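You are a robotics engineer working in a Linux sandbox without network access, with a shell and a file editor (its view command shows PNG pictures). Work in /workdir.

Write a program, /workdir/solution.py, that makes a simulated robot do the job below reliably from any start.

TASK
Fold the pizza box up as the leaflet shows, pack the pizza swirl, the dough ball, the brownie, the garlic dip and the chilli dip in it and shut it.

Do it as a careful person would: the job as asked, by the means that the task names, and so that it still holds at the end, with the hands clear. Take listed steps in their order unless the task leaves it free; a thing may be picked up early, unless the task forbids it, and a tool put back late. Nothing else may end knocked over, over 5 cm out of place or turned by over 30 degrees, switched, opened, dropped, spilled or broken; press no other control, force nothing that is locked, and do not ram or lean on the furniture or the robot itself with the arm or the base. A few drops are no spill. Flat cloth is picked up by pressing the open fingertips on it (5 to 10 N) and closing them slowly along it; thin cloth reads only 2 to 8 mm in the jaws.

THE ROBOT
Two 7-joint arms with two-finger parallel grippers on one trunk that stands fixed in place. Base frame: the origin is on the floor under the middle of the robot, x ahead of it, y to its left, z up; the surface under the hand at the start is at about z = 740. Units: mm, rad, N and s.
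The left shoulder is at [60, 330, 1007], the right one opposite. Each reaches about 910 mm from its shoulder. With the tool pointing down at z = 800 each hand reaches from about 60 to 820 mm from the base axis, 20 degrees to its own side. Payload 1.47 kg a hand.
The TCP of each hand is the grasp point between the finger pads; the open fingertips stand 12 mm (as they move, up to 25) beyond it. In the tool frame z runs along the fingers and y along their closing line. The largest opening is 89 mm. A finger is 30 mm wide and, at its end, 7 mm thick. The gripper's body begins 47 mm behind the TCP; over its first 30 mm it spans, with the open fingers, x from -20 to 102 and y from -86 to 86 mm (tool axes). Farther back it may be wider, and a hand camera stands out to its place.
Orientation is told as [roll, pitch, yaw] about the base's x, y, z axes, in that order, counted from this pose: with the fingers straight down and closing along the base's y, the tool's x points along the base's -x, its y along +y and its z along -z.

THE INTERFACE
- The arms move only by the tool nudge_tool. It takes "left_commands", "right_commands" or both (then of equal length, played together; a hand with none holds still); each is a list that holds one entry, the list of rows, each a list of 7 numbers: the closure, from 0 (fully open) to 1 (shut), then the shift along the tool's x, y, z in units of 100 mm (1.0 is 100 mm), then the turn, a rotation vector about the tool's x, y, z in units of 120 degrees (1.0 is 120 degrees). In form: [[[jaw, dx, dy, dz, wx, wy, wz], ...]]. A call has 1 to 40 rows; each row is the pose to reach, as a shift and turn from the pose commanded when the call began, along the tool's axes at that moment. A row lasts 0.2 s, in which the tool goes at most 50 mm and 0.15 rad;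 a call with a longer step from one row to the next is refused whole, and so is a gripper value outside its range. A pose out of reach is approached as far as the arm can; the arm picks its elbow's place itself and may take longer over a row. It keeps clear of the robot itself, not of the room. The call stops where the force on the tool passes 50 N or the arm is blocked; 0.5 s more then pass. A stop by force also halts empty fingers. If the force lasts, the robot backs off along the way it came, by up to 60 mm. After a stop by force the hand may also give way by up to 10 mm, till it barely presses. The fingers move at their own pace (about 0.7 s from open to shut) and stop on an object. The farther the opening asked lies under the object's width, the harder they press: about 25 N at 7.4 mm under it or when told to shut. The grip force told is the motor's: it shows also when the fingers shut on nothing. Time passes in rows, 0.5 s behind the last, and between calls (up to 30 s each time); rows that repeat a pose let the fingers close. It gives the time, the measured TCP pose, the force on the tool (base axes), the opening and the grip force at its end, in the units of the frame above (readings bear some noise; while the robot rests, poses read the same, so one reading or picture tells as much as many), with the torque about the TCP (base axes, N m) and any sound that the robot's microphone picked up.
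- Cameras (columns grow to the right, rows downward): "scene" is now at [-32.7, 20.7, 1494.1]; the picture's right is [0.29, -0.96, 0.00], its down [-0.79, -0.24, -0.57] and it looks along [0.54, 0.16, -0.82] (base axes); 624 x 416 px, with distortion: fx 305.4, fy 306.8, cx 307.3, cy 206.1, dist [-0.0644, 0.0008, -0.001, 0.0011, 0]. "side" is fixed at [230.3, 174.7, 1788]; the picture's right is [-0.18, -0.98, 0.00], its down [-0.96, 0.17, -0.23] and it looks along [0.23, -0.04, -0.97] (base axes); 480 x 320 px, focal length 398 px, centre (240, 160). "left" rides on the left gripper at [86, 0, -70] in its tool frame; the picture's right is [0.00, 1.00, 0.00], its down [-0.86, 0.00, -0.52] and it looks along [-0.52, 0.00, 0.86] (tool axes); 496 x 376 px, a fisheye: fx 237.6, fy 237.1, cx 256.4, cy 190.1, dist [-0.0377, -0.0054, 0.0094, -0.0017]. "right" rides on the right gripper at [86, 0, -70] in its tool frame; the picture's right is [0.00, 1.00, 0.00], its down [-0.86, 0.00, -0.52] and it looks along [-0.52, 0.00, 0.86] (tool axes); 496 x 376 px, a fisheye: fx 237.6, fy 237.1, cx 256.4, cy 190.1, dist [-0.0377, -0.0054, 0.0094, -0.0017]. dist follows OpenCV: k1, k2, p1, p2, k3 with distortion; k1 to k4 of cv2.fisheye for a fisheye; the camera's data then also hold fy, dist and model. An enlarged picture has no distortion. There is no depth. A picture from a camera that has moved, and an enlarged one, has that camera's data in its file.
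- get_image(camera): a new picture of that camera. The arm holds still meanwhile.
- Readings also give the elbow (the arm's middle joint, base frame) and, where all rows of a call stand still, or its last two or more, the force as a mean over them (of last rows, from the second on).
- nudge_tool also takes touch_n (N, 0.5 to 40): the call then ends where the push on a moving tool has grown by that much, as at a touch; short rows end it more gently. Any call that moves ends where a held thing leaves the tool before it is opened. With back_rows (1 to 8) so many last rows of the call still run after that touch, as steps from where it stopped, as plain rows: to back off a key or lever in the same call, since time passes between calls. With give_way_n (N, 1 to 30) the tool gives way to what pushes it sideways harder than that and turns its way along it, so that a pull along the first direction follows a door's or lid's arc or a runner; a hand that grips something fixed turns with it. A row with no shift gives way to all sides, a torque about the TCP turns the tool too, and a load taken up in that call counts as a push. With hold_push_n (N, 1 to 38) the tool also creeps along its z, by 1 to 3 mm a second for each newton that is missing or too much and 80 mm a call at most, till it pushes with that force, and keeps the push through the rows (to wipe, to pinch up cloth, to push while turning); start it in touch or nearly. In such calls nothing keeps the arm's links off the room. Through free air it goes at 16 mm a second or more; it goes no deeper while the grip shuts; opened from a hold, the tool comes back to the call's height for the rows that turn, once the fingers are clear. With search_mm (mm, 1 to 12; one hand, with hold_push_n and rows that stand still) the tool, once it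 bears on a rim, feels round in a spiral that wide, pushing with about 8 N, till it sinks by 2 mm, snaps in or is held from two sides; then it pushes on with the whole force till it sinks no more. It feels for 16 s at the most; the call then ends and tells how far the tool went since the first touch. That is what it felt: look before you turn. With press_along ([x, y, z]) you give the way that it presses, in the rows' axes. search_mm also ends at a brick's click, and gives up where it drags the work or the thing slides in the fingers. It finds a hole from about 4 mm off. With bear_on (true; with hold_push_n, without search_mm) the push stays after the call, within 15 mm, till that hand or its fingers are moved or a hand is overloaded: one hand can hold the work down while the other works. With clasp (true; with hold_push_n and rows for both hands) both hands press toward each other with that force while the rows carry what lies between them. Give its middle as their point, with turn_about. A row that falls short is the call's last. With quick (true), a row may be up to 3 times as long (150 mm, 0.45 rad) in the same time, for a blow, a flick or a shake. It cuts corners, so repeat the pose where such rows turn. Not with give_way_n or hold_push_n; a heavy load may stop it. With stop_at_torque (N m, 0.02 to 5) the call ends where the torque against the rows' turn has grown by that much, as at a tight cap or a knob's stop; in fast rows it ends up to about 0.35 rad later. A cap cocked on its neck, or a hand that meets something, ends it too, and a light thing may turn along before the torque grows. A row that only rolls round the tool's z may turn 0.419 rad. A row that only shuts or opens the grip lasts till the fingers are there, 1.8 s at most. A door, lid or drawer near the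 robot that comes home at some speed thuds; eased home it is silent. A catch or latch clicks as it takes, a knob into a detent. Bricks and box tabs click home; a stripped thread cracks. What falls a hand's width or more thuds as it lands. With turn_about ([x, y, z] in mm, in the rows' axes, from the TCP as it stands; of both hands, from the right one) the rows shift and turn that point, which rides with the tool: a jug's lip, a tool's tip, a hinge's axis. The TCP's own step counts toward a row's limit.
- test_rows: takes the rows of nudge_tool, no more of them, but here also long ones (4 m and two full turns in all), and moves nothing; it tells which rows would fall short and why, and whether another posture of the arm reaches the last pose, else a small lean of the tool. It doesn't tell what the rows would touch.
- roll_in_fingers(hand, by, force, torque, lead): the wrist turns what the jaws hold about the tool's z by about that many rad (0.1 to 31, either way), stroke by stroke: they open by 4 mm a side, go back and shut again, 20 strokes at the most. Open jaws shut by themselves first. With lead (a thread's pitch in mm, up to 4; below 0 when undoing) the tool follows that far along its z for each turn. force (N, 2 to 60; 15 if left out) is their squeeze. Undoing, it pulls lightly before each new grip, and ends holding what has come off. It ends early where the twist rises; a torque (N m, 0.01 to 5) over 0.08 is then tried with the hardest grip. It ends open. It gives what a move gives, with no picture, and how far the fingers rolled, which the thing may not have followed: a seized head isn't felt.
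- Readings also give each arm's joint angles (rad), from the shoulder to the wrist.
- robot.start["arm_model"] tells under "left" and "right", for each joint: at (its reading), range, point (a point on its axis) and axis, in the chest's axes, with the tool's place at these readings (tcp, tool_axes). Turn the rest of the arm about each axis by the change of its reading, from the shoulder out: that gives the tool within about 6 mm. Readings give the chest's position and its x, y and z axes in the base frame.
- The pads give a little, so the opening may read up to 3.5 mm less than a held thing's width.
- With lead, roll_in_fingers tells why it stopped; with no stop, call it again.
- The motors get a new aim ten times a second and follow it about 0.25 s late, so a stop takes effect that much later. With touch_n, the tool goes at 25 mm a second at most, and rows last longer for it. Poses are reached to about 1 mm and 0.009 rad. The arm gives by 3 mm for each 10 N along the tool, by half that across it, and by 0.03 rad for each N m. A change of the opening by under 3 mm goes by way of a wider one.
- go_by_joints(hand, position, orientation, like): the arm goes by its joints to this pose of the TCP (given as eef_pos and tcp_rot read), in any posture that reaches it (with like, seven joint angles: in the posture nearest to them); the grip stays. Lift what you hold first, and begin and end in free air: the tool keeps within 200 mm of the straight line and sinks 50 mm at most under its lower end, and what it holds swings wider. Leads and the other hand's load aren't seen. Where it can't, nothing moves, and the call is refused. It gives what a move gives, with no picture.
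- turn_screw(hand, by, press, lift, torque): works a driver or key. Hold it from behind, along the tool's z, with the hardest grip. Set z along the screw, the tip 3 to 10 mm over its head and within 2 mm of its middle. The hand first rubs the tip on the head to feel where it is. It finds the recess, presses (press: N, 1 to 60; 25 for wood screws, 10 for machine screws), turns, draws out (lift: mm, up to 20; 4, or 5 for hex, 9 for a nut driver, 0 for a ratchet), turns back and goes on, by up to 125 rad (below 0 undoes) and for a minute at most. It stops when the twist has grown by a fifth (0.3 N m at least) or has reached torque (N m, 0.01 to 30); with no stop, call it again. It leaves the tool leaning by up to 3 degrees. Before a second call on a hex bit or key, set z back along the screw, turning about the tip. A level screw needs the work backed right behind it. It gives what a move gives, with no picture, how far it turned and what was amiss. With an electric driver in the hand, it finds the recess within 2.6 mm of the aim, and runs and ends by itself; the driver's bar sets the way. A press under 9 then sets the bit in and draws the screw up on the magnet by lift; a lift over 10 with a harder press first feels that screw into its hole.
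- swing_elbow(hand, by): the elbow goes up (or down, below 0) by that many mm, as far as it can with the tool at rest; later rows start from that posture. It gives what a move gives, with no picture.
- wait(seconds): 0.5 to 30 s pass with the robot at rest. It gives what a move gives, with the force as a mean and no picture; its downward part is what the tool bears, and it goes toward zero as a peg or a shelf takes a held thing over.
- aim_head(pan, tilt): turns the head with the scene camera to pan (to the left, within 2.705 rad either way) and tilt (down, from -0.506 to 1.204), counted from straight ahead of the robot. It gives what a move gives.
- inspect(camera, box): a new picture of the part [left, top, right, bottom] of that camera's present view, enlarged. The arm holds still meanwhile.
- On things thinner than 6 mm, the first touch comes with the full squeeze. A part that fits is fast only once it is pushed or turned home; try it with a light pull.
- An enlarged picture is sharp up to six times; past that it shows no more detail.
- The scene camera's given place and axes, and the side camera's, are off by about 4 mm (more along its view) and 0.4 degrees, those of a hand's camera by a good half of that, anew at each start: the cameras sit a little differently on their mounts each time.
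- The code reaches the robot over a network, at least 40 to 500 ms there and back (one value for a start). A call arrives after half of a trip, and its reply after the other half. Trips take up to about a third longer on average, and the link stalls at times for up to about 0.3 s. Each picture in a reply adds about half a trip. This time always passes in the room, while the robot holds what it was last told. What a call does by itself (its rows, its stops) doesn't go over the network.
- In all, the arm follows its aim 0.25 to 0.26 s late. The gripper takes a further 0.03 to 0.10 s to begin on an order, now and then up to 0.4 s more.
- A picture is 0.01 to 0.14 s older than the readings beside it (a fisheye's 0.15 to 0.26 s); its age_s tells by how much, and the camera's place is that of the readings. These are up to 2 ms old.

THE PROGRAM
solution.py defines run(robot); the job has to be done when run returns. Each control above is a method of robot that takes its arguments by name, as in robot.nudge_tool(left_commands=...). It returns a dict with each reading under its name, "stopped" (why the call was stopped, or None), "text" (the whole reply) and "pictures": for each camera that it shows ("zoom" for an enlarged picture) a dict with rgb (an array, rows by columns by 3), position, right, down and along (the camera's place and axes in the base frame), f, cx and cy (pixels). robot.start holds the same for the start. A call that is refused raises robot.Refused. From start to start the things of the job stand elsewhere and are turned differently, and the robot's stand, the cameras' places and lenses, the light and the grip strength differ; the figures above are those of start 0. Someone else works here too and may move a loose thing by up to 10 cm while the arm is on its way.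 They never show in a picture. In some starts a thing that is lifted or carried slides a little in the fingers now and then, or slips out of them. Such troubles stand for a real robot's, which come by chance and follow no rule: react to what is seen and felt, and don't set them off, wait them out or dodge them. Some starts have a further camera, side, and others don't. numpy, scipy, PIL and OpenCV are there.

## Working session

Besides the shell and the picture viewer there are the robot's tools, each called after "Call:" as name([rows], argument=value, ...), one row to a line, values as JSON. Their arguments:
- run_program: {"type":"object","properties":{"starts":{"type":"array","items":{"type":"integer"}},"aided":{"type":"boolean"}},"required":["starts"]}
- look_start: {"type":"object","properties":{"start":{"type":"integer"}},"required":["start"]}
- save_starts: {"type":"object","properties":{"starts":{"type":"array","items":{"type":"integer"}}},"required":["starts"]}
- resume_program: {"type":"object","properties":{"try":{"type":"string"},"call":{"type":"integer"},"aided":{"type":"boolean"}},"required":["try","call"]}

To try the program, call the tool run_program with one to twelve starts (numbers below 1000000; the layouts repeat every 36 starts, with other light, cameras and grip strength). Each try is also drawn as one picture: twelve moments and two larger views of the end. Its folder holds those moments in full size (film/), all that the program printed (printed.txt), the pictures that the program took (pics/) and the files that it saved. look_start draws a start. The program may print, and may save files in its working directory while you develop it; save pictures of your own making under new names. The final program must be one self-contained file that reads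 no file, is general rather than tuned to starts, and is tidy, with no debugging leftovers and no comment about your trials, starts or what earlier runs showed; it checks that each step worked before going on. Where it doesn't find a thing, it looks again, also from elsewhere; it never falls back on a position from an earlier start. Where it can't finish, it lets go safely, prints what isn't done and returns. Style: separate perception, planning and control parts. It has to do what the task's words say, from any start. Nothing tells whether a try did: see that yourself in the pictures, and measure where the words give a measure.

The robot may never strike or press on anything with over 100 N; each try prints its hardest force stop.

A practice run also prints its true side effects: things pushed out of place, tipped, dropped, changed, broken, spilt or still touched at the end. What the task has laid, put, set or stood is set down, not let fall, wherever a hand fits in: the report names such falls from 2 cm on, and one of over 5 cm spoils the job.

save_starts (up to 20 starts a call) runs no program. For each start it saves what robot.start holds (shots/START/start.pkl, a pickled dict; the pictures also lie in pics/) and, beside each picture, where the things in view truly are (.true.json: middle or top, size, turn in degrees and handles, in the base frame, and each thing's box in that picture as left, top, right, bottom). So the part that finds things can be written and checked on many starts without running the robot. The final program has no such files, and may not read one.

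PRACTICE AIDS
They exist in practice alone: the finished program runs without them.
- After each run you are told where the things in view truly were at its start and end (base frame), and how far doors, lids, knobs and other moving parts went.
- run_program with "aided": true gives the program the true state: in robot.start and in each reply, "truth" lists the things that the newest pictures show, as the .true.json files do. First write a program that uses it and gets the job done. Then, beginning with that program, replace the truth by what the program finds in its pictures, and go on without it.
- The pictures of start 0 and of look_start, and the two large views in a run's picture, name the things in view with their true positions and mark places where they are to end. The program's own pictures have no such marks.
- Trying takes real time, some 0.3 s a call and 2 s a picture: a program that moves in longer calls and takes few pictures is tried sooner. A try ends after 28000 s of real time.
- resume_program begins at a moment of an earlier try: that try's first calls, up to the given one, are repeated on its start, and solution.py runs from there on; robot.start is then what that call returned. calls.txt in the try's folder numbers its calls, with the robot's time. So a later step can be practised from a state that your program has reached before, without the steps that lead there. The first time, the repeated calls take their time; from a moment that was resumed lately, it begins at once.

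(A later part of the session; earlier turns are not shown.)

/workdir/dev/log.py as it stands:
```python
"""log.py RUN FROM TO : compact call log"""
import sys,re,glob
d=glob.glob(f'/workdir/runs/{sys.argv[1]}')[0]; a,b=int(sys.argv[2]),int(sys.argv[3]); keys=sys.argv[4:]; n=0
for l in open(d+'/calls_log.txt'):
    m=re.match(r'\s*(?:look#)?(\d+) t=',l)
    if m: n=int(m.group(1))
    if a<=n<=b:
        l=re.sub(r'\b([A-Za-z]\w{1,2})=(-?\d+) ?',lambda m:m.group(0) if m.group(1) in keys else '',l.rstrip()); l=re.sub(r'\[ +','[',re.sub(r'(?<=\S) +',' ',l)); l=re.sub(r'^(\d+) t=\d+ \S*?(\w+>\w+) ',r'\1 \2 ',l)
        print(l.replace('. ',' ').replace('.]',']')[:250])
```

```bash
cd /workdir; for s in 2 12 9; do echo "#### $s"; n=$(grep "^== 8" runs/062_start$s/out.txt | sed 's/.*call \([0-9]*\).*/\1/'); python dev/log.py 062_start$s $((n-1)) $((n+14)) f1 f2 f3 Ffe Nfe Fs Ns | sed 's/ e[-0-9,]*//g'; done; grep -n "def lock\|def seat\|def roll\|def front" -A28 dev/src_051/p4_job.py | head -90
```

```text
#### 2
  look#161 t=302 [477.5 121.3 1.7] moved [0 0 0]rr [0.5 -0.7 -0.3] tilt 0 Fs=88 Ns=86 Ffe=93 Nfe=87 f1=42 f2=5 f3=20
== 8 lock the front wall over thears
162 hold>hold_down | R n4 [-9.8 -30.7 6.7] y-0 l[-16 -12] w0.0 F[-1.1 -3 33.9] Fs=88 Ns=86 Ffe=93 Nfe=87 f1=42 f2=5 f3=20
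163 lock_front>travel | L n3 [48.2 200.2 85.2] y-180 l[0 28] w45.5 F[0.8 -0.8 -0.1] | R(still) n0 [-9.8 -30.7 6.7] y-0 l[-16 -12] w0.0 F[-1 -2.5 32.9] Fs=88 Ns=86 Ffe=93 Nfe=87 f1=42 f2=5 f3=20
164 perform>lock_front | L n18 [47.9 105.9 72.4] y-180 l[-0 55] w45.5 F[-0.4 0 0.3] | R(still) n0 [-9.8 -30.6 6.7] y-0 l[-16 -12] w0.0 F[-0.1 -3.6 34.5] Fs=88 Ns=86 Ffe=93 Nfe=87 f1=83 f2=8 f3=24
165 perform>lock_front | L n28 [50 88.7 23.7] y-180 l[-0 1] w20.0 F[-0.7 -3.5 10.2] | R(still) n0 [-9.8 -30.6 6.7] y-0 l[-16 -12] w0.0 F[0.5 -2.3 33.2] Fs=90 Ns=90 Ffe=90 Nfe=87 f1=89 f2=95 f3=66
166 perform>lock_front | L n6 [49.7 89.2 26.8] y-181 l[14 1] w20.0 F[-5.3 -1.8 17.4] | R(still) n0 [-9.8 -30.6 6.8] y-0 l[-16 -12] w0.0 F[0.7 -2 32.9] Fs=90 Ns=90 Ffe=90 Nfe=87 f1=89 f2=94 f3=67
167 release>let_go | R n7 [-10.2 -31.1 16.1] y-0 l[-15 -10] w0.0 F[-0.1 -0.2 0.3] Fs=90 Ns=90 Ffe=90 Nfe=87 f1=89 f2=94 f3=68
168 lock_front>release | R n2 [-10.2 -32.3 95.2] y-0 l[-15 -10] w0.0 F[0.2 -0.2 -0.3] Fs=90 Ns=90 Ffe=90 Nfe=90 f1=89 f2=93 f3=68
169 lock_front>travel | R n16 [-50.5 90.8 64 ] y-90 l[-10 -18] w0.0 F[-0.3 0.1 0.6] Fs=90 Ns=90 Ffe=90 Nfe=90 f1=89 f2=92 f3=70
170 perform>lock_front | R n5 [-52.8 89.6 58.4] y-90 l[-10 -18] w0.0 F[-0.5 -0.8 -0.1] Fs=90 Ns=90 Ffe=90 Nfe=90 f1=89 f2=91 f3=71
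171 perform>lock_front | R n3 [-52.7 89.8 55.9] y-90 l[-10 -18] w0.0 F[-0.8 -0.8 2 ] Fs=90 Ns=90 Ffe=90 Nfe=90 f1=89 f2=91 f3=72
172 perform>lock_front | R n3 [-52.5 90.1 55.6] y-90 l[-10 -18] w0.0 F[-2.2 -1.3 5.1] Fs=90 Ns=90 Ffe=90 Nfe=90 f1=89 f2=90 f3=72
173 perform>lock_front | R n3 [-52.5 90.4 55.3] y-90 l[-10 -18] w0.0 F[-2.9 -3.8 8.6] Fs=90 Ns=90 Ffe=90 Nfe=90 f1=89 f2=90 f3=72
174 perform>lock_front | R n3 [-52.5 90.5 55.2] y-90 l[-10 -18] w0.0 F[-3.8 -4.4 11.9] Fs=90 Ns=90 Ffe=90 Nfe=90 f1=89 f2=90 f3=73
175 perform>lock_front | R n3 [-52.4 90.8 55.1] y-90 l[-10 -19] w0.0 F[-5.8 -7.8 17.4] Fs=90 Ns=90 Ffe=90 Nfe=90 f1=89 f2=90 f3=73
#### 12
  look#209 t=370 [472 190.1 -9.2] moved [-0.1 -0.3 -0.1]rr [-0 -0.9 -0.2] tilt 0 Fs=87 Ns=86 Ffe=92 Nfe=88 f1=42 f2=6 f3=20
== 8 lock the front wall over thears
210 hold>hold_down | R n4 [-10 -30 6.5] y-0 l[-16 -12] w0.2 F[0.5 -0.6 32.1] Fs=87 Ns=86 Ffe=92 Nfe=88 f1=42 f2=6 f3=20
211 hold>hold_down | R n4 [-10 -29.9 6.5] y-0 l[-16 -12] w0.2 F[-0.1 -2.4 34.4] Fs=87 Ns=86 Ffe=92 Nfe=88 f1=42 f2=6 f3=20
212 lock_front>travel | L n3 [48.7 199.2 85.9] y-180 l[-0 28] w45.9 F[-0.2 -0.1 0.3] | R(still) n0 [-10 -29.9 6.5] y-0 l[-16 -12] w0.2 F[-0.1 -4 34.1] Fs=87 Ns=86 Ffe=92 Nfe=88 f1=42 f2=6 f3=20
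213 perform>lock_front | L n18 [48.8 105.4 72.7] y-180 l[-0 55] w45.9 F[-1.3 -0 0.7] | R(still) n0 [-10.1 -29.8 6.5] y-0 l[-16 -12] w0.2 F[0.2 -2.6 34.9] Fs=87 Ns=86 Ffe=92 Nfe=88 f1=84 f2=8 f3=23
214 perform>lock_front | L n28 [50.1 93.9 20.6] y-180 l[-1 -0] w11.2 F[1.3 3.4 3.8] | R(still) n0 [-10.1 -29.8 6.5] y-0 l[-16 -12] w0.2 F[0.3 -3.9 35.1] Fs=88 Ns=88 Ffe=90 Nfe=88 f1=90 f2=66 f3=111
215 perform>lock_front | L n6 [48.5 94.5 20 ] y-180 l[15 -0] w9.3 F[-1.5 2.6 2.7] | R(still) n0 [-10.1 -29.8 6.5] y-0 l[-16 -12] w0.2 F[0.1 -2.6 34.5] Fs=88 Ns=88 Ffe=90 Nfe=88 f1=90 f2=65 f3=115
216 release>let_go | R n7 [-11.3 -30.5 15.3] y0 l[-15 -10] w0.2 F[-0.2 -0 0.4] Fs=88 Ns=88 Ffe=90 Nfe=88 f1=90 f2=65 f3=115
217 lock_front>release | R n2 [-11.4 -29.4 95.4] y0 l[-15 -10] w0.2 F[1 -0.3 -0.4] Fs=88 Ns=88 Ffe=90 Nfe=90 f1=90 f2=65 f3=115
218 lock_front>travel | R n16 [-53.6 90.2 65.3] y-90 l[-10 -18] w0.2 F[0.5 0.3 0.1] Fs=88 Ns=88 Ffe=90 Nfe=90 f1=90 f2=65 f3=115
219 perform>lock_front | R n5 [-51.4 89.7 58.7] y-90 l[-10 -18] w0.2 F[0.3 -0.7 1.1] Fs=88 Ns=88 Ffe=90 Nfe=90 f1=90 f2=65 f3=115
220 perform>lock_front | R n3 [-51.4 90.1 58.2] y-90 l[-10 -18] w0.2 F[-0.3 -2.2 5.3] Fs=88 Ns=88 Ffe=90 Nfe=90 f1=90 f2=65 f3=115
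221 perform>lock_front | R n3 [-51.3 90.9 58 ] y-90 l[-10 -18] w0.2 F[-0.5 -3.9 9.5] Fs=88 Ns=88 Ffe=90 Nfe=90 f1=90 f2=65 f3=114
222 perform>lock_front | R n3 [-51.3 91.3 57.9] y-90 l[-10 -19] w0.2 F[-2.3 -6.5 10.7] Fs=88 Ns=88 Ffe=90 Nfe=90 f1=90 f2=66 f3=114
223 perform>lock_front | R n3 [-51.1 91.9 57.7] y-90 l[-10 -19] w0.2 F[-1.8 -5.7 14.5] Fs=88 Ns=88 Ffe=90 Nfe=90 f1=90 f2=66 f3=114
#### 9
  look#174 t=356 [455.6 114.6 -10.5] moved [-0.6 -0.6 -0 ]rr [-0.4 0.6 0.5] tilt 0 Fs=86 Ns=86 Ffe=90 Nfe=88 f1=42 f2=8 f3=18
== 8 lock the front wall over thears
175 lock_front>travel | L n3 [49.8 200 85.5] y-180 l[0 28] w45.8 F[-0.3 0 0.5] | R(still) n0 [-9 -30.8 6.6] y-1 l[-16 -11] w0.0 F[0.8 -4.9 33.5] Fs=86 Ns=86 Ffe=90 Nfe=88 f1=42 f2=8 f3=18
176 perform>lock_front | L n18 [46.4 105.3 72.7] y-180 l[0 55] w45.8 F[2.1 0.7 0.2] | R(still) n0 [-9 -30.7 6.6] y-1 l[-16 -11] w0.0 F[0.4 -4.5 32.9] Fs=86 Ns=86 Ffe=90 Nfe=88 f1=83 f2=10 f3=21
177 perform>lock_front | L n28 [47.1 92.1 18.7] y-180 l[-0 0] w12.0 F[3.1 2 1.7] | R(still) n0 [-9.1 -30.6 6.6] y-1 l[-16 -11] w0.0 F[0.1 -4.5 32.5] Fs=88 Ns=88 Ffe=90 Nfe=88 f1=90 f2=65 f3=110
178 perform>lock_front | L n6 [45.2 92.1 19.7] y-180 l[15 -0] w12.0 F[-0.4 0.9 -1.5] | R(still) n0 [-10 -31.2 7.2] y-1 l[-15 -11] w0.0 F[-0.9 -1.7 3.2] Fs=88 Ns=88 Ffe=90 Nfe=88 f1=90 f2=64 f3=112
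      ! stopped in row 2 (left hand): the held thing left the tool; the commanded pose is now the measured one
179 perform>lock_front | R n3 [-9 -29.8 6.6] y0 l[-15 -12] w0.0 F[-2.5 -11.6 43 ] Fs=88 Ns=88 Ffe=90 Nfe=88 f1=90 f2=64 f3=112
180 perform>lock_front | L n1 [46.3 93.2 19.2] y-180 l[15 0] w12.0 F[-3.4 2.8 1.8] | R(still) n0 [-9 -29.9 6.6] y0 l[-16 -12] w0.0 F[-3.4 -12 42.7] Fs=88 Ns=88 Ffe=90 Nfe=88 f1=90 f2=63 f3=112
181 perform>lock_front | L n4 [46.6 94.1 19.3] y-180 l[15 0] w9.0 F[-0.3 4.4 -0.3] | R(still) n0 [-9 -29.8 6.6] y0 l[-16 -12] w0.0 F[-1.8 -11.7 42.6] Fs=88 Ns=88 Ffe=90 Nfe=88 f1=90 f2=63 f3=117
182 release>let_go | R n7 [-7.9 -29.7 13.8] y0 l[-15 -10] w0.0 F[1.1 -0.1 0 ] Fs=88 Ns=88 Ffe=90 Nfe=88 f1=90 f2=63 f3=117
183 lock_front>release | R n3 [-7.5 -29.7 93.4] y0 l[-15 -10] w0.0 F[-0.1 0.5 0.6] Fs=88 Ns=88 Ffe=90 Nfe=90 f1=90 f2=63 f3=117
184 lock_front>travel | R n16 [-51.9 91.3 67.2] y-90 l[-10 -18] w0.0 F[-0 0.2 -0.6] Fs=88 Ns=88 Ffe=90 Nfe=90 f1=90 f2=63 f3=117
185 perform>lock_front | R n6 [-51.9 90.3 59.1] y-90 l[-10 -18] w0.0 F[0.3 -0 2.4] Fs=88 Ns=88 Ffe=90 Nfe=90 f1=90 f2=63 f3=117
186 perform>lock_front | R n3 [-51.9 90.3 58.9] y-90 l[-10 -18] w0.0 F[0.4 -1.8 4.9] Fs=88 Ns=88 Ffe=90 Nfe=90 f1=90 f2=63 f3=117
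187 perform>lock_front | R n3 [-51.8 91.2 58.4] y-90 l[-10 -19] w0.0 F[-0.9 -4.8 12.3] Fs=88 Ns=88 Ffe=90 Nfe=90 f1=90 f2=64 f3=116
188 perform>lock_front | R n3 [-51.8 91.6 58.3] y-90 l[-10 -19] w0.0 F[-2.1 -5.6 14.2] Fs=88 Ns=88 Ffe=90 Nfe=90 f1=90 f2=64 f3=116
```

View /workdir/runs/062_start2/film.png

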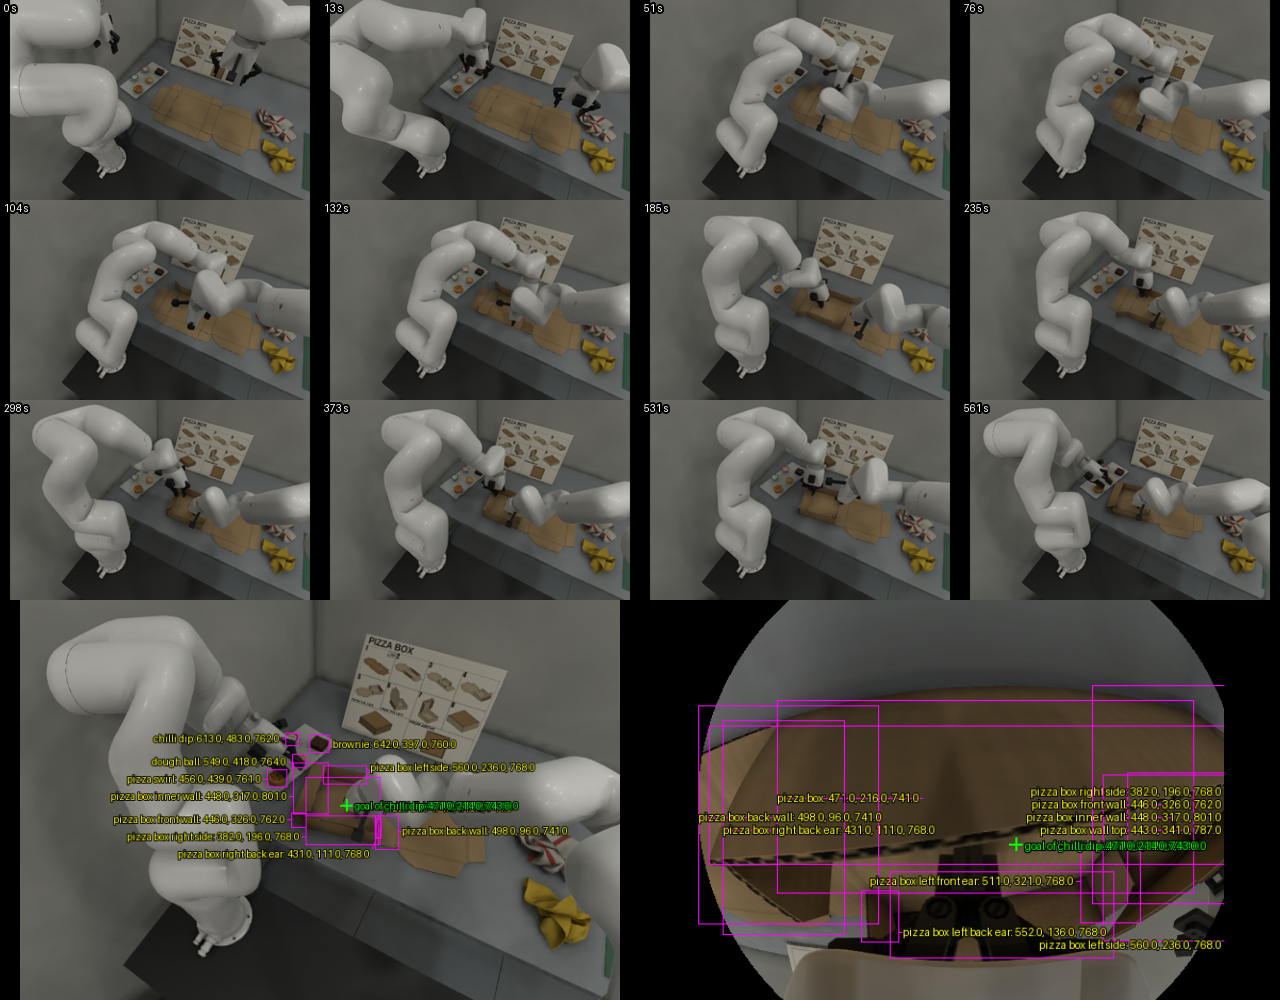

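```bash
cd /workdir; ls dev/src_051; grep -n "click" -B22 -A10 dev/src_051/p4_job* | sed -n 1,90p | cut -c1-200; grep -n "def seat\|def press_home\|def seat_tabs" -A25 dev/src_051/p3* | cut -c1-200
```

```text
p0_model.py
p1_see.py
p2_plan.py
p3_ctl.py
p4_job.py
145-        hands.travel(left=pose((135, -40, 90), -180))
146-        self.hold("right", RIGHT_HOLDS_TRAY, 34)
147-        self.look()
148-        for name in ("far back ear", "far front ear", "near front ear"):
149-            self.fold_ear("left", name)
150-
151-    def fold_front(self):
152-        hands, eyes = self.hands, self.eyes
153-        self.lift(INNER_WALL, (8, 20, 34, 46, 57))
154-        hands.release_edge(INNER_WALL)
155-        under, up, away = front_raise_path()
156-        hands.move(step=8, left=under)
157-        hands.move(step=8, rest=2, left=up)
158-        hands.move(step=12, left=away)
159-        eyes.mark({"front wall": 42, "wall top": 10, "inner wall": 14})
160-        print('   front', eyes.angle_range(self.look(), "front wall"))
161-        catch, roll = front_roll_path()
162-        hands.move(step=8, rest=1, left=catch)
163-        hands.move(step=4, rest=3, left=roll)
164-        hands.move(step=10, left=[seat_pose(tilt, 19 + 0.2 * tilt, 11) for tilt in (12, 24, 36, 45)])
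165-        hands.move(step=3, left=[seat_pose(45, 23, 11)])
166-        hands.move(rest=3, left=[seat_pose(45, 23, 6.5)])
167:        clicks = hands.clicks
168-        for height in range(20, -5, -3):
169-            hands.move(step=2, rest=1, left=[seat_pose(45, height, 6.5)])
170:            print('   seat', height, hands.measured('left')[[0,1,2,6]].round(1), hands.force('left').round(1), hands.clicks)
171:            if hands.clicks >= clicks + 2 or hands.force("left")[2] > 38:
172-                break
173-        hands.move(step=15, rest=1, left=[seat_pose(45, 30, 30), seat_pose(45, 34, 60)])
174-        hands.move(step=20, left=[pose((0, 100, 90), -180, (-20, 0), 60), pose((0, 190, 130), -180, (0, 0), 60)])
175-        eyes.mark({"front wall": 90, "wall top": 86, "inner wall": 94, "far side": 89, "near side": 89,
176-                   "far front ear": 90, "near front ear": 90}, firm=True)
177-        print('   front', eyes.angle_range(self.look(), "front wall"))
178:        if hands.clicks == clicks:
179:            raise Trouble("the tabs did not click into their slots")
180-        self.park("right")
181-
182-    def fold_back(self):
183-        """Raises the back wall by the lid, whose flap is first bent up enough for a pad to get under it."""
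184-        hands, eyes, crease = self.hands, self.eyes, BACK_WALL
185-        hands.travel(right=FLAP.beside(8, 90, 6))
186-        self.hold("left", LEFT_HOLDS_LID, 36)
187-        self.lift(FLAP)
188-        hands.release_edge(FLAP)
189-        eyes.mark({"flap": 20})
```

```bash
cd /workdir; for s in 18 5 31 12; do echo "#### $s"; grep -n "lock_front" runs/062_start$s/calls_log.txt | grep -v "| R n[0-9]" | grep "L n2[0-9]\|L n6\|L n18" | sed 's/ e[-0-9,]*//g; s/| R(still).*F\[[^]]*\]//; s/  */ /g; s/F[bf]e=[-0-9]* //g; s/N[bf]e=[-0-9]* //g' | cut -c1-160; grep -B2 "click" runs/062_start$s/calls_log.txt | sed 's/ e[-0-9,]*//g;s/  */ /g' | cut -c1-220; done
```

```text
#### 18
173:194 t=352 perform>lock_front | L n18 [ 47.9 104.1 72.9] y-180 l[ 0. 55.] w45.3 F[0.4 1. 0.9] Fs=86 Ns=86 f1=84 f2=10 f3=21
174:195 t=359 perform>lock_front | L n28 [50.7 91.8 20.4] y-180 l[-0. 0.] w12.8 F[1.3 0.8 3.6] Fs=88 Ns=88 f1=90 f2=70 f3=104
175:196 t=361 perform>lock_front | L n6 [50.2 93.3 22. ] y-180 l[15. -0.] w9.6 F[-0.3 1.9 5.5] Fs=88 Ns=88 f1=90 f2=69 f3=111
207 t=378 perform>lock_front | R n3 [-51.6 94.2 57.7] y-90 l[-10. -19.] w0.0 F[-6. -9.5 24.7] Fs=88 Ns=88 Ffe=90 Nfe=90 Fbe=93 Nbe=92 f1=90 f2=74 f3=106
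208 t=379 perform>lock_front | R n3 [-51.7 94.4 56.7] y-90 l[-10. -19.] w0.0 F[ -7.4 -10.5 26.4] Fs=89 Ns=89 Ffe=90 Nfe=90 Fbe=93 Nbe=92 f1=90 f2=80 f3=100
 ! heard: click, click
#### 5
253:286 t=453 perform>lock_front | L n18 [ 48. 107.9 70.1] y-180 l[-0. 55.] w45.9 F[-0.1 1.8 1.1] Fs=86 Ns=85 f1=82 f2=12 f3=19
254:287 t=460 perform>lock_front | L n28 [49.4 89.3 19. ] y-180 l[-0. 1.] w20.2 F[-0.5 -7. 4.9] Fs=90 Ns=90 f1=89 f2=88 f3=76
255:288 t=462 perform>lock_front | L n6 [49. 91.3 22.2] y-181 l[14. 1.] w17.7 F[-2.8 -3.6 10.9] Fs=90 Ns=90 f1=89 f2=80 f3=87
283:319 t=512 perform>lock_front | L n18 [ 47.8 104.6 72.4] y-180 l[ 0. 55.] w46.0 F[-0.2 0.9 -1. ] Fs=90 Ns=90 f1=90 f2=74 f3=105
284:320 t=518 perform>lock_front | L n28 [47.9 92.9 18.5] y-180 l[-0. -0.] w11.5 F[0.4 2.1 0.5] Fs=90 Ns=90 f1=90 f2=79 f3=100
285:321 t=521 perform>lock_front | L n6 [48.3 94.3 19.9] y-180 l[15. -0.] w9.5 F[-0.4 2.7 0.3] Fs=90 Ns=90 f1=90 f2=79 f3=101
328 t=532 perform>lock_front | R n3 [-52.9 92.6 56.9] y-90 l[-10. -18.] w0.0 F[-1.9 -6.4 15. ] Fs=90 Ns=90 Ffe=90 Nfe=90 Fbe=86 Nbe=92 f1=90 f2=80 f3=100
329 t=533 perform>lock_front | R n3 [-52.8 92.8 56.7] y-90 l[-10. -19.] w0.0 F[-3.1 -7. 18.5] Fs=90 Ns=90 Ffe=90 Nfe=90 Fbe=86 Nbe=92 f1=90 f2=80 f3=100
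 ! heard: click, click
#### 31
236:266 t=547 perform>lock_front | L n18 [ 47.8 106.8 74.3] y-180 l[-0. 55.] w45.7 F[1. 1.6 0.3] Fs=88 Ns=85 f1=82 f2=11 f3=20
237:267 t=553 perform>lock_front | L n28 [49.8 88.7 24.4] y-180 l[-0. 1.] w20.2 F[-2.3 -5.5 12.4] Fs=90 Ns=90 f1=89 f2=96 f3=64
238:268 t=555 perform>lock_front | L n6 [50. 89.1 27.4] y-181 l[14. 1.] w20.2 F[-5.8 -6.6 17.7] Fs=90 Ns=90 f1=89 f2=96 f3=64
265:298 t=618 perform>lock_front | L n18 [ 49.1 104.1 71.3] y-180 l[ 0. 55.] w46.9 F[0. 1.6 1. ] Fs=90 Ns=90 f1=66 f2=55 f3=41
266:299 t=624 perform>lock_front | L n28 [50. 88. 18.9] y-180 l[-0. 1.] w19.7 F[ 0. -0.5 8.6] Fs=91 Ns=91 f1=89 f2=88 f3=76
267:300 t=626 perform>lock_front | L n6 [49.8 88.6 21.8] y-181 l[14. 1.] w18.8 F[-4. -2.1 13.5] Fs=91 Ns=91 f1=89 f2=84 f3=82
295:331 t=690 perform>lock_front | L n18 [ 48. 105.5 73.6] y-180 l[-0. 55.] w46.4 F[-0. 0.1 0.3] Fs=91 Ns=91 f1=90 f2=78 f3=101
296:332 t=696 perform>lock_front | L n28 [49.7 93.2 20.2] y-180 l[-0. -0.] w11.2 F[0.7 2.7 1.2] Fs=91 Ns=91 f1=90 f2=83 f3=96
298:333 t=699 perform>lock_front | L n6 [47.5 94.2 19.8] y-180 l[15. -0.] w9.5 F[-0.8 3.8 -0.8] Fs=91 Ns=91 f1=90 f2=83 f3=98
331 t=690 perform>lock_front | L n18 [ 48. 105.5 73.6] y-180 l[-0. 55.] w46.4 F[-0. 0.1 0.3] | R(still) n0 [ -9.9 -30.5 6.6] y-0 l[-15. -12.] w0.0 F[ 0.2 -1.9 32.9] Fs=91 Ns=91 Ffe=90 Nfe=90 Fbe=88 Nbe=92 f1=90 f2=78 f3=
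332 t=696 perform>lock_front | L n28 [49.7 93.2 20.2] y-180 l[-0. -0.] w11.2 F[0.7 2.7 1.2] | R(still) n0 [ -9.9 -30.5 6.6] y-0 l[-15. -12.] w0.0 F[ 1. -0.7 33.3] Fs=91 Ns=91 Ffe=90 Nfe=90 Fbe=88 Nbe=92 f1=90 f2=83 f3=96
 ! heard: click, click
#### 12
189:213 t=379 perform>lock_front | L n18 [ 48.8 105.4 72.7] y-180 l[-0. 55.] w45.9 F[-1.3 -0. 0.7] Fs=87 Ns=86 f1=84 f2=8 f3=23
190:214 t=386 perform>lock_front | L n28 [50.1 93.9 20.6] y-180 l[-1. -0.] w11.2 F[1.3 3.4 3.8] Fs=88 Ns=88 f1=90 f2=66 f3=111
191:215 t=388 perform>lock_front | L n6 [48.5 94.5 20. ] y-180 l[15. -0.] w9.3 F[-1.5 2.6 2.7] Fs=88 Ns=88 f1=90 f2=65 f3=115
218:245 t=441 perform>lock_front | L n18 [ 46.9 105.5 74.6] y-181 l[ 0. 55.] w46.0 F[0. 1.3 2.1] Fs=88 Ns=88 f1=66 f2=38 f3=68
219:246 t=448 perform>lock_front | L n28 [48.5 94. 21.8] y-180 l[-0. -0.] w11.0 F[-0.4 2.9 4.7] Fs=88 Ns=88 f1=90 f2=58 f3=118
220:247 t=450 perform>lock_front | L n6 [46.9 94.8 21.5] y-180 l[15. -1.] w9.4 F[-1.4 5.8 5.1] Fs=88 Ns=88 f1=90 f2=61 f3=119
247:277 t=501 perform>lock_front | L n18 [ 47.4 106.4 73.2] y-180 l[-0. 55.] w46.5 F[-0.6 2.5 2. ] Fs=88 Ns=88 f1=66 f2=38 f3=71
248:278 t=506 perform>lock_front | L n28 [49.2 93.6 21.2] y-180 l[ 0. -0.] w13.5 F[-0.3 -0.4 2.3] Fs=88 Ns=88 f1=90 f2=58 f3=114
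253:282 t=512 perform>lock_front | L n6 [47. 96.1 19.3] y-180 l[15. -0.] w9.3 F[-0.8 4.6 -0.5] Fs=88 Ns=88 f1=90 f2=60 f3=119
280:312 t=563 perform>lock_front | L n18 [ 48.2 105.1 72.5] y-180 l[-0. 55.] w46.5 F[-0.7 1.6 1.4] Fs=88 Ns=88 f1=67 f2=38 f3=71
281:313 t=569 perform>lock_front | L n28 [49.6 93.8 20.7] y-180 l[-0. -0.] w10.1 F[0.9 4.6 3.2] Fs=88 Ns=88 f1=90 f2=58 f3=119
282:314 t=571 perform>lock_front | L n6 [47.7 94.4 19.4] y-180 l[15. -0.] w9.2 F[-0.9 2.8 2.9] Fs=88 Ns=88 f1=90 f2=61 f3=119
309:344 t=622 perform>lock_front | L n18 [ 47.9 105.5 73. ] y-180 l[ 0. 55.] w45.5 F[0.3 2.4 1.7] Fs=88 Ns=88 f1=68 f2=38 f3=71
310:345 t=628 perform>lock_front | L n28 [49.4 94.1 21.4] y-180 l[-0. -0.] w10.8 F[-0.1 3.7 5.3] Fs=88 Ns=88 f1=90 f2=57 f3=120
311:346 t=630 perform>lock_front | L n6 [47.9 95. 20.3] y-180 l[15. -0.] w9.2 F[-2. 5.5 2.6] Fs=88 Ns=88 f1=90 f2=60 f3=119
```

```bash
cd /workdir; for s in 18 9 31; do echo "#### $s"; n=$(grep "^== 19" runs/062_start$s/out.txt | sed 's/.*call \([0-9]*\).*/\1/'); python dev/log.py 062_start$s $((n+1)) $((n+40)) k1 k2 k3 Fw Nw | sed 's/ e[-0-9,]*//g'; tail -8 runs/062_start$s/out.txt | grep -v look; done
```

```text
#### 18
460 shut>travel | L n9 [2.3 133 91.3] y-180 l[-0 45] w0.0 F[-0.8 -0.6 0 ] k1=22 k2=3 k3=51 Fw=96 Nw=96
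  look#463 t=787 [470.2 158 -6.8] moved [-0.3 -0.4 0 ]rr [0.2 0 0.2] tilt 0 k1=22 k2=3 k3=51 Fw=96 Nw=96
464 perform>shut | L n6 [-1 102.4 36.9] y-180 l[0 60] w0.0 F[-0.3 -0 -0.6] k1=22 k2=3 k3=51 Fw=96 Nw=96
465 shut>travel | R n10 [0.5 -362.6 46.6] y-180 l[-0 -43] w0.2 F[0.3 0.2 -0.4] k1=22 k2=3 k3=51 Fw=96 Nw=96
466 perform>shut | R n31 [-0.6 -100.4 226.9] y-180 l[0 -60] w0.2 F[-0.3 -1.3 1 ] k1=22 k2=13 k3=51 Fw=96 Nw=96
467 perform>shut | R n31 [-0.9 -64.1 63.6] y-180 l[0 -37] w83.2 F[-1.5 -0.6 1.1] k1=90 k2=62 k3=51 Fw=96 Nw=96
468 perform>shut | L n9 [-1.4 147.9 123.2] y-180 l[0 50] w30.0 F[0.2 0.5 0.2] k1=90 k2=62 k3=51 Fw=96 Nw=96
469 perform>shut | L n4 [0.1 92.8 142.4] y-180 l[-0 50] w30.0 F[0.4 0.1 0.2] k1=90 k2=62 k3=51 Fw=96 Nw=96
470 perform>shut | L n23 [0.3 70.5 85.3] y-180 l[-0 60] w30.0 F[1.6 3.3 1.1] k1=86 k2=79 k3=106 Fw=96 Nw=96
471 perform>shut | R n4 [-0.6 -71.6 44.7] y-180 l[-0 -43] w70.5 F[0.8 -2 0.6] k1=86 k2=79 k3=107 Fw=96 Nw=96
472 perform>shut | L n9 [0.8 102.2 121.7] y-180 l[-0 40] w33.7 F[-0 -0.8 0.2] k1=88 k2=77 k3=60 Fw=96 Nw=96
473 perform>shut | L n4 [-0.3 65.7 99.9] y-180 l[0 20] w0.0 F[-0.3 -0.5 0.4] k1=88 k2=77 k3=60 Fw=96 Nw=96
474 perform>shut | L n13 [0 67.7 65.1] y-180 l[0 20] w0.0 F[-0.4 -0 2.8] k1=90 k2=87 k3=31 Fw=96 Nw=96
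      ! stopped in row 12 (left hand): the force on the tool changed by as much as was asked; the commanded pose now lies on the row's line, as far along as the tool got
475 perform>shut | R n13 [0.3 -179.7 177.6] y-180 l[-0 -20] w84.4 F[0.6 -0.4 0.2] k1=90 k2=87 k3=32 Fw=96 Nw=96
476 perform>shut | L n11 [0.9 210.6 150.5] y-180 l[-0 0] w88.9 F[0 0 0.3] k1=49 k2=51 k3=47 Fw=96 Nw=96
  look#479 t=832 [470.6 158.1 -6.7] moved [0.4 0 0 ]rr [0.6 -0.9 0.3] tilt 0 k1=49 k2=51 k3=47 Fw=96 Nw=96
== 19 shut the lid (call 459, t=783, real 1650)
   lid 18 20
   tuck [1.6 3.3 1.1] [ 0.5 -3.9  0.3]
   press True [ 0.  67.7 65.1] [-0.4 -0.   2.8]
   shut (0, 4) (64, 100)
END t=832 Fs=89 Ns=89 Ffe=90 Nfe=90 Fbe=90 Nbe=90 f1=90 f2=85 f3=94 k1=49 k2=51 k3=47 Fw=96 Nw=96
#### 9
434 shut>travel | L n9 [0.3 132.2 89.4] y-180 l[-1 45] w0.2 F[0.7 -0.3 0.5] k1=22 k2=3 k3=53 Fw=96 Nw=97
  look#437 t=825 [457.2 114.6 -11 ] moved [-0.3 -0.1 -0 ]rr [-0.8 0.6 0 ] tilt 0 k1=22 k2=3 k3=53 Fw=96 Nw=97
438 perform>shut | L n6 [-0.5 104.1 36.8] y-180 l[0 60] w0.2 F[0.2 0 -0.3] k1=22 k2=3 k3=53 Fw=96 Nw=97
439 shut>travel | R n9 [-0.9 -358.5 58.2] y-180 l[0 -47] w0.0 F[-0.2 0.6 -0.6] k1=22 k2=3 k3=53 Fw=96 Nw=97
440 perform>shut | R n31 [0 -101.2 220.9] y-180 l[-0 -60] w0.0 F[0.4 -0.1 -0.1] k1=22 k2=14 k3=53 Fw=96 Nw=97
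441 perform>shut | R n31 [-0.2 -65.9 61.2] y-180 l[-0 -37] w82.7 F[-0.9 -0.5 1.1] k1=90 k2=63 k3=53 Fw=96 Nw=97
442 perform>shut | L n9 [0.1 149.5 124.6] y-180 l[-0 50] w30.5 F[0.3 0.2 -0.6] k1=90 k2=63 k3=53 Fw=96 Nw=97
443 perform>shut | L n5 [0.1 92 143.2] y-180 l[-0 50] w30.5 F[-0.1 -0.2 0 ] k1=90 k2=63 k3=53 Fw=96 Nw=97
444 perform>shut | L n23 [0 71 83.9] y-180 l[-0 60] w30.5 F[0.9 2.8 0.4] k1=86 k2=80 k3=102 Fw=96 Nw=97
445 perform>shut | R n4 [-0.3 -73.4 43.9] y-180 l[0 -43] w70.8 F[-0.3 -2.7 4.3] k1=86 k2=80 k3=102 Fw=96 Nw=97
446 perform>shut | L n9 [0.4 102.5 123 ] y-180 l[-0 40] w34.0 F[1 0.1 0.2] k1=87 k2=82 k3=92 Fw=96 Nw=96
447 perform>shut | L n4 [-0.7 65.2 99.9] y-180 l[0 20] w0.1 F[0.1 -0.4 -0.2] k1=87 k2=82 k3=92 Fw=96 Nw=96
448 perform>shut | L n13 [-0.7 65.8 56.2] y-180 l[0 20] w0.1 F[-0.7 0.1 -0.2] k1=88 k2=93 k3=87 Fw=96 Nw=96
449 perform>shut | R n13 [-0.1 -180.3 176.4] y-180 l[-0 -20] w84.6 F[0.5 0.2 0.5] k1=88 k2=93 k3=87 Fw=96 Nw=96
450 perform>shut | L n11 [-1.5 210.1 147.9] y-180 l[0 -0] w88.6 F[-0.7 -0.1 0.8] k1=88 k2=93 k3=87 Fw=96 Nw=96
  look#453 t=873 [458.3 119 -10.6] moved [1.1 4.4 0.4]rr [-0.7 1 0.4] tilt 0 k1=88 k2=93 k3=87 Fw=96 Nw=96
== 19 shut the lid (call 433, t=820, real 1689)
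   lid 20 20
   tuck [0.9 2.8 0.4] [ 0.5 -3.2 -0.9]
   press False [-0.7 65.8 56.2] [-0.7  0.1 -0.2]
   shut (90, 100) (64, 100)
END t=873 Fs=89 Ns=89 Ffe=90 Nfe=90 Fbe=90 Nbe=90 f1=90 f2=85 f3=94 k1=88 k2=93 k3=87 Fw=96 Nw=96
#### 31
589 shut>travel | L n9 [-3.3 135.3 88.1] y-180 l[0 45] w0.0 F[-0.1 -0.3 -0.9] k1=22 k2=4 k3=53 Fw=97 Nw=97
  look#592 t=1197 [422.2 263.2 -3.6] moved [-0.4 -0.4 -0.1]rr [-0.8 0.2 0.4] tilt 0 k1=22 k2=4 k3=53 Fw=97 Nw=97
593 perform>shut | L n6 [1.3 103.9 38.2] y-180 l[-0 60] w0.0 F[0.4 -0.7 0.2] k1=22 k2=4 k3=53 Fw=97 Nw=97
594 shut>travel | R n9 [-2.7 -358.6 57.7] y-180 l[-0 -47] w0.0 F[0.3 -0.2 0.5] k1=22 k2=4 k3=53 Fw=97 Nw=97
595 perform>shut | R n31 [1.4 -103 221.7] y-180 l[0 -60] w0.0 F[-0.4 0.1 0.1] k1=22 k2=14 k3=53 Fw=97 Nw=97
596 perform>shut | R n31 [0.2 -64.6 61.2] y-180 l[0 -37] w83.5 F[-0.6 -0.5 1.1] k1=90 k2=63 k3=53 Fw=97 Nw=97
597 perform>shut | L n9 [-1.3 148.4 126.3] y-180 l[-0 50] w29.7 F[-0.1 -0.2 0.4] k1=90 k2=63 k3=53 Fw=97 Nw=97
598 perform>shut | L n4 [2.6 88.1 142.8] y-180 l[0 50] w29.7 F[-0.2 -0.9 0.6] k1=90 k2=63 k3=53 Fw=97 Nw=97
599 perform>shut | L n22 [-1.7 75.2 81.7] y-180 l[-0 60] w30.5 F[0.9 2.8 1.6] k1=87 k2=81 k3=96 Fw=97 Nw=97
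600 perform>shut | R n4 [0.4 -72.3 43.3] y-180 l[-0 -43] w70.3 F[1.3 -2.3 0.9] k1=87 k2=81 k3=96 Fw=97 Nw=97
601 perform>shut | L n9 [-1.4 104.7 120.7] y-180 l[-0 40] w34.4 F[-0.1 1 0.1] k1=87 k2=81 k3=92 Fw=97 Nw=96
602 perform>shut | L n4 [0.1 66.4 98.9] y-180 l[-0 20] w0.0 F[1.1 0.1 0.5] k1=87 k2=81 k3=92 Fw=97 Nw=96
603 perform>shut | L n13 [-0.7 68.2 55.7] y-180 l[-0 20] w0.0 F[0.2 0.4 0.7] k1=88 k2=93 k3=87 Fw=97 Nw=96
604 perform>shut | R n13 [0.3 -179.3 175.1] y-180 l[-0 -20] w84.8 F[-0.2 -0.1 0 ] k1=88 k2=93 k3=87 Fw=96 Nw=96
605 perform>shut | L n11 [-1.1 209.8 149.9] y-180 l[0 0] w88.4 F[0.8 -0.1 0.2] k1=88 k2=93 k3=87 Fw=96 Nw=96
  look#608 t=1247 [422.8 264.1 -3.3] moved [0.7 0.8 0.4]rr [-1.2 0.1 -0.3] tilt 0 k1=88 k2=93 k3=87 Fw=96 Nw=96
== 19 shut the lid (call 588, t=1191, real 2255)
   lid 20 20
   tuck [0.9 2.8 1.6] [-1.1 -2.   0.2]
   press False [-0.7 68.2 55.7] [0.2 0.4 0.7]
   shut (90, 100) (64, 100)
END t=1247 Fs=91 Ns=91 Ffe=90 Nfe=90 Fbe=90 Nbe=90 f1=90 f2=87 f3=92 k1=88 k2=93 k3=87 Fw=96 Nw=96
```

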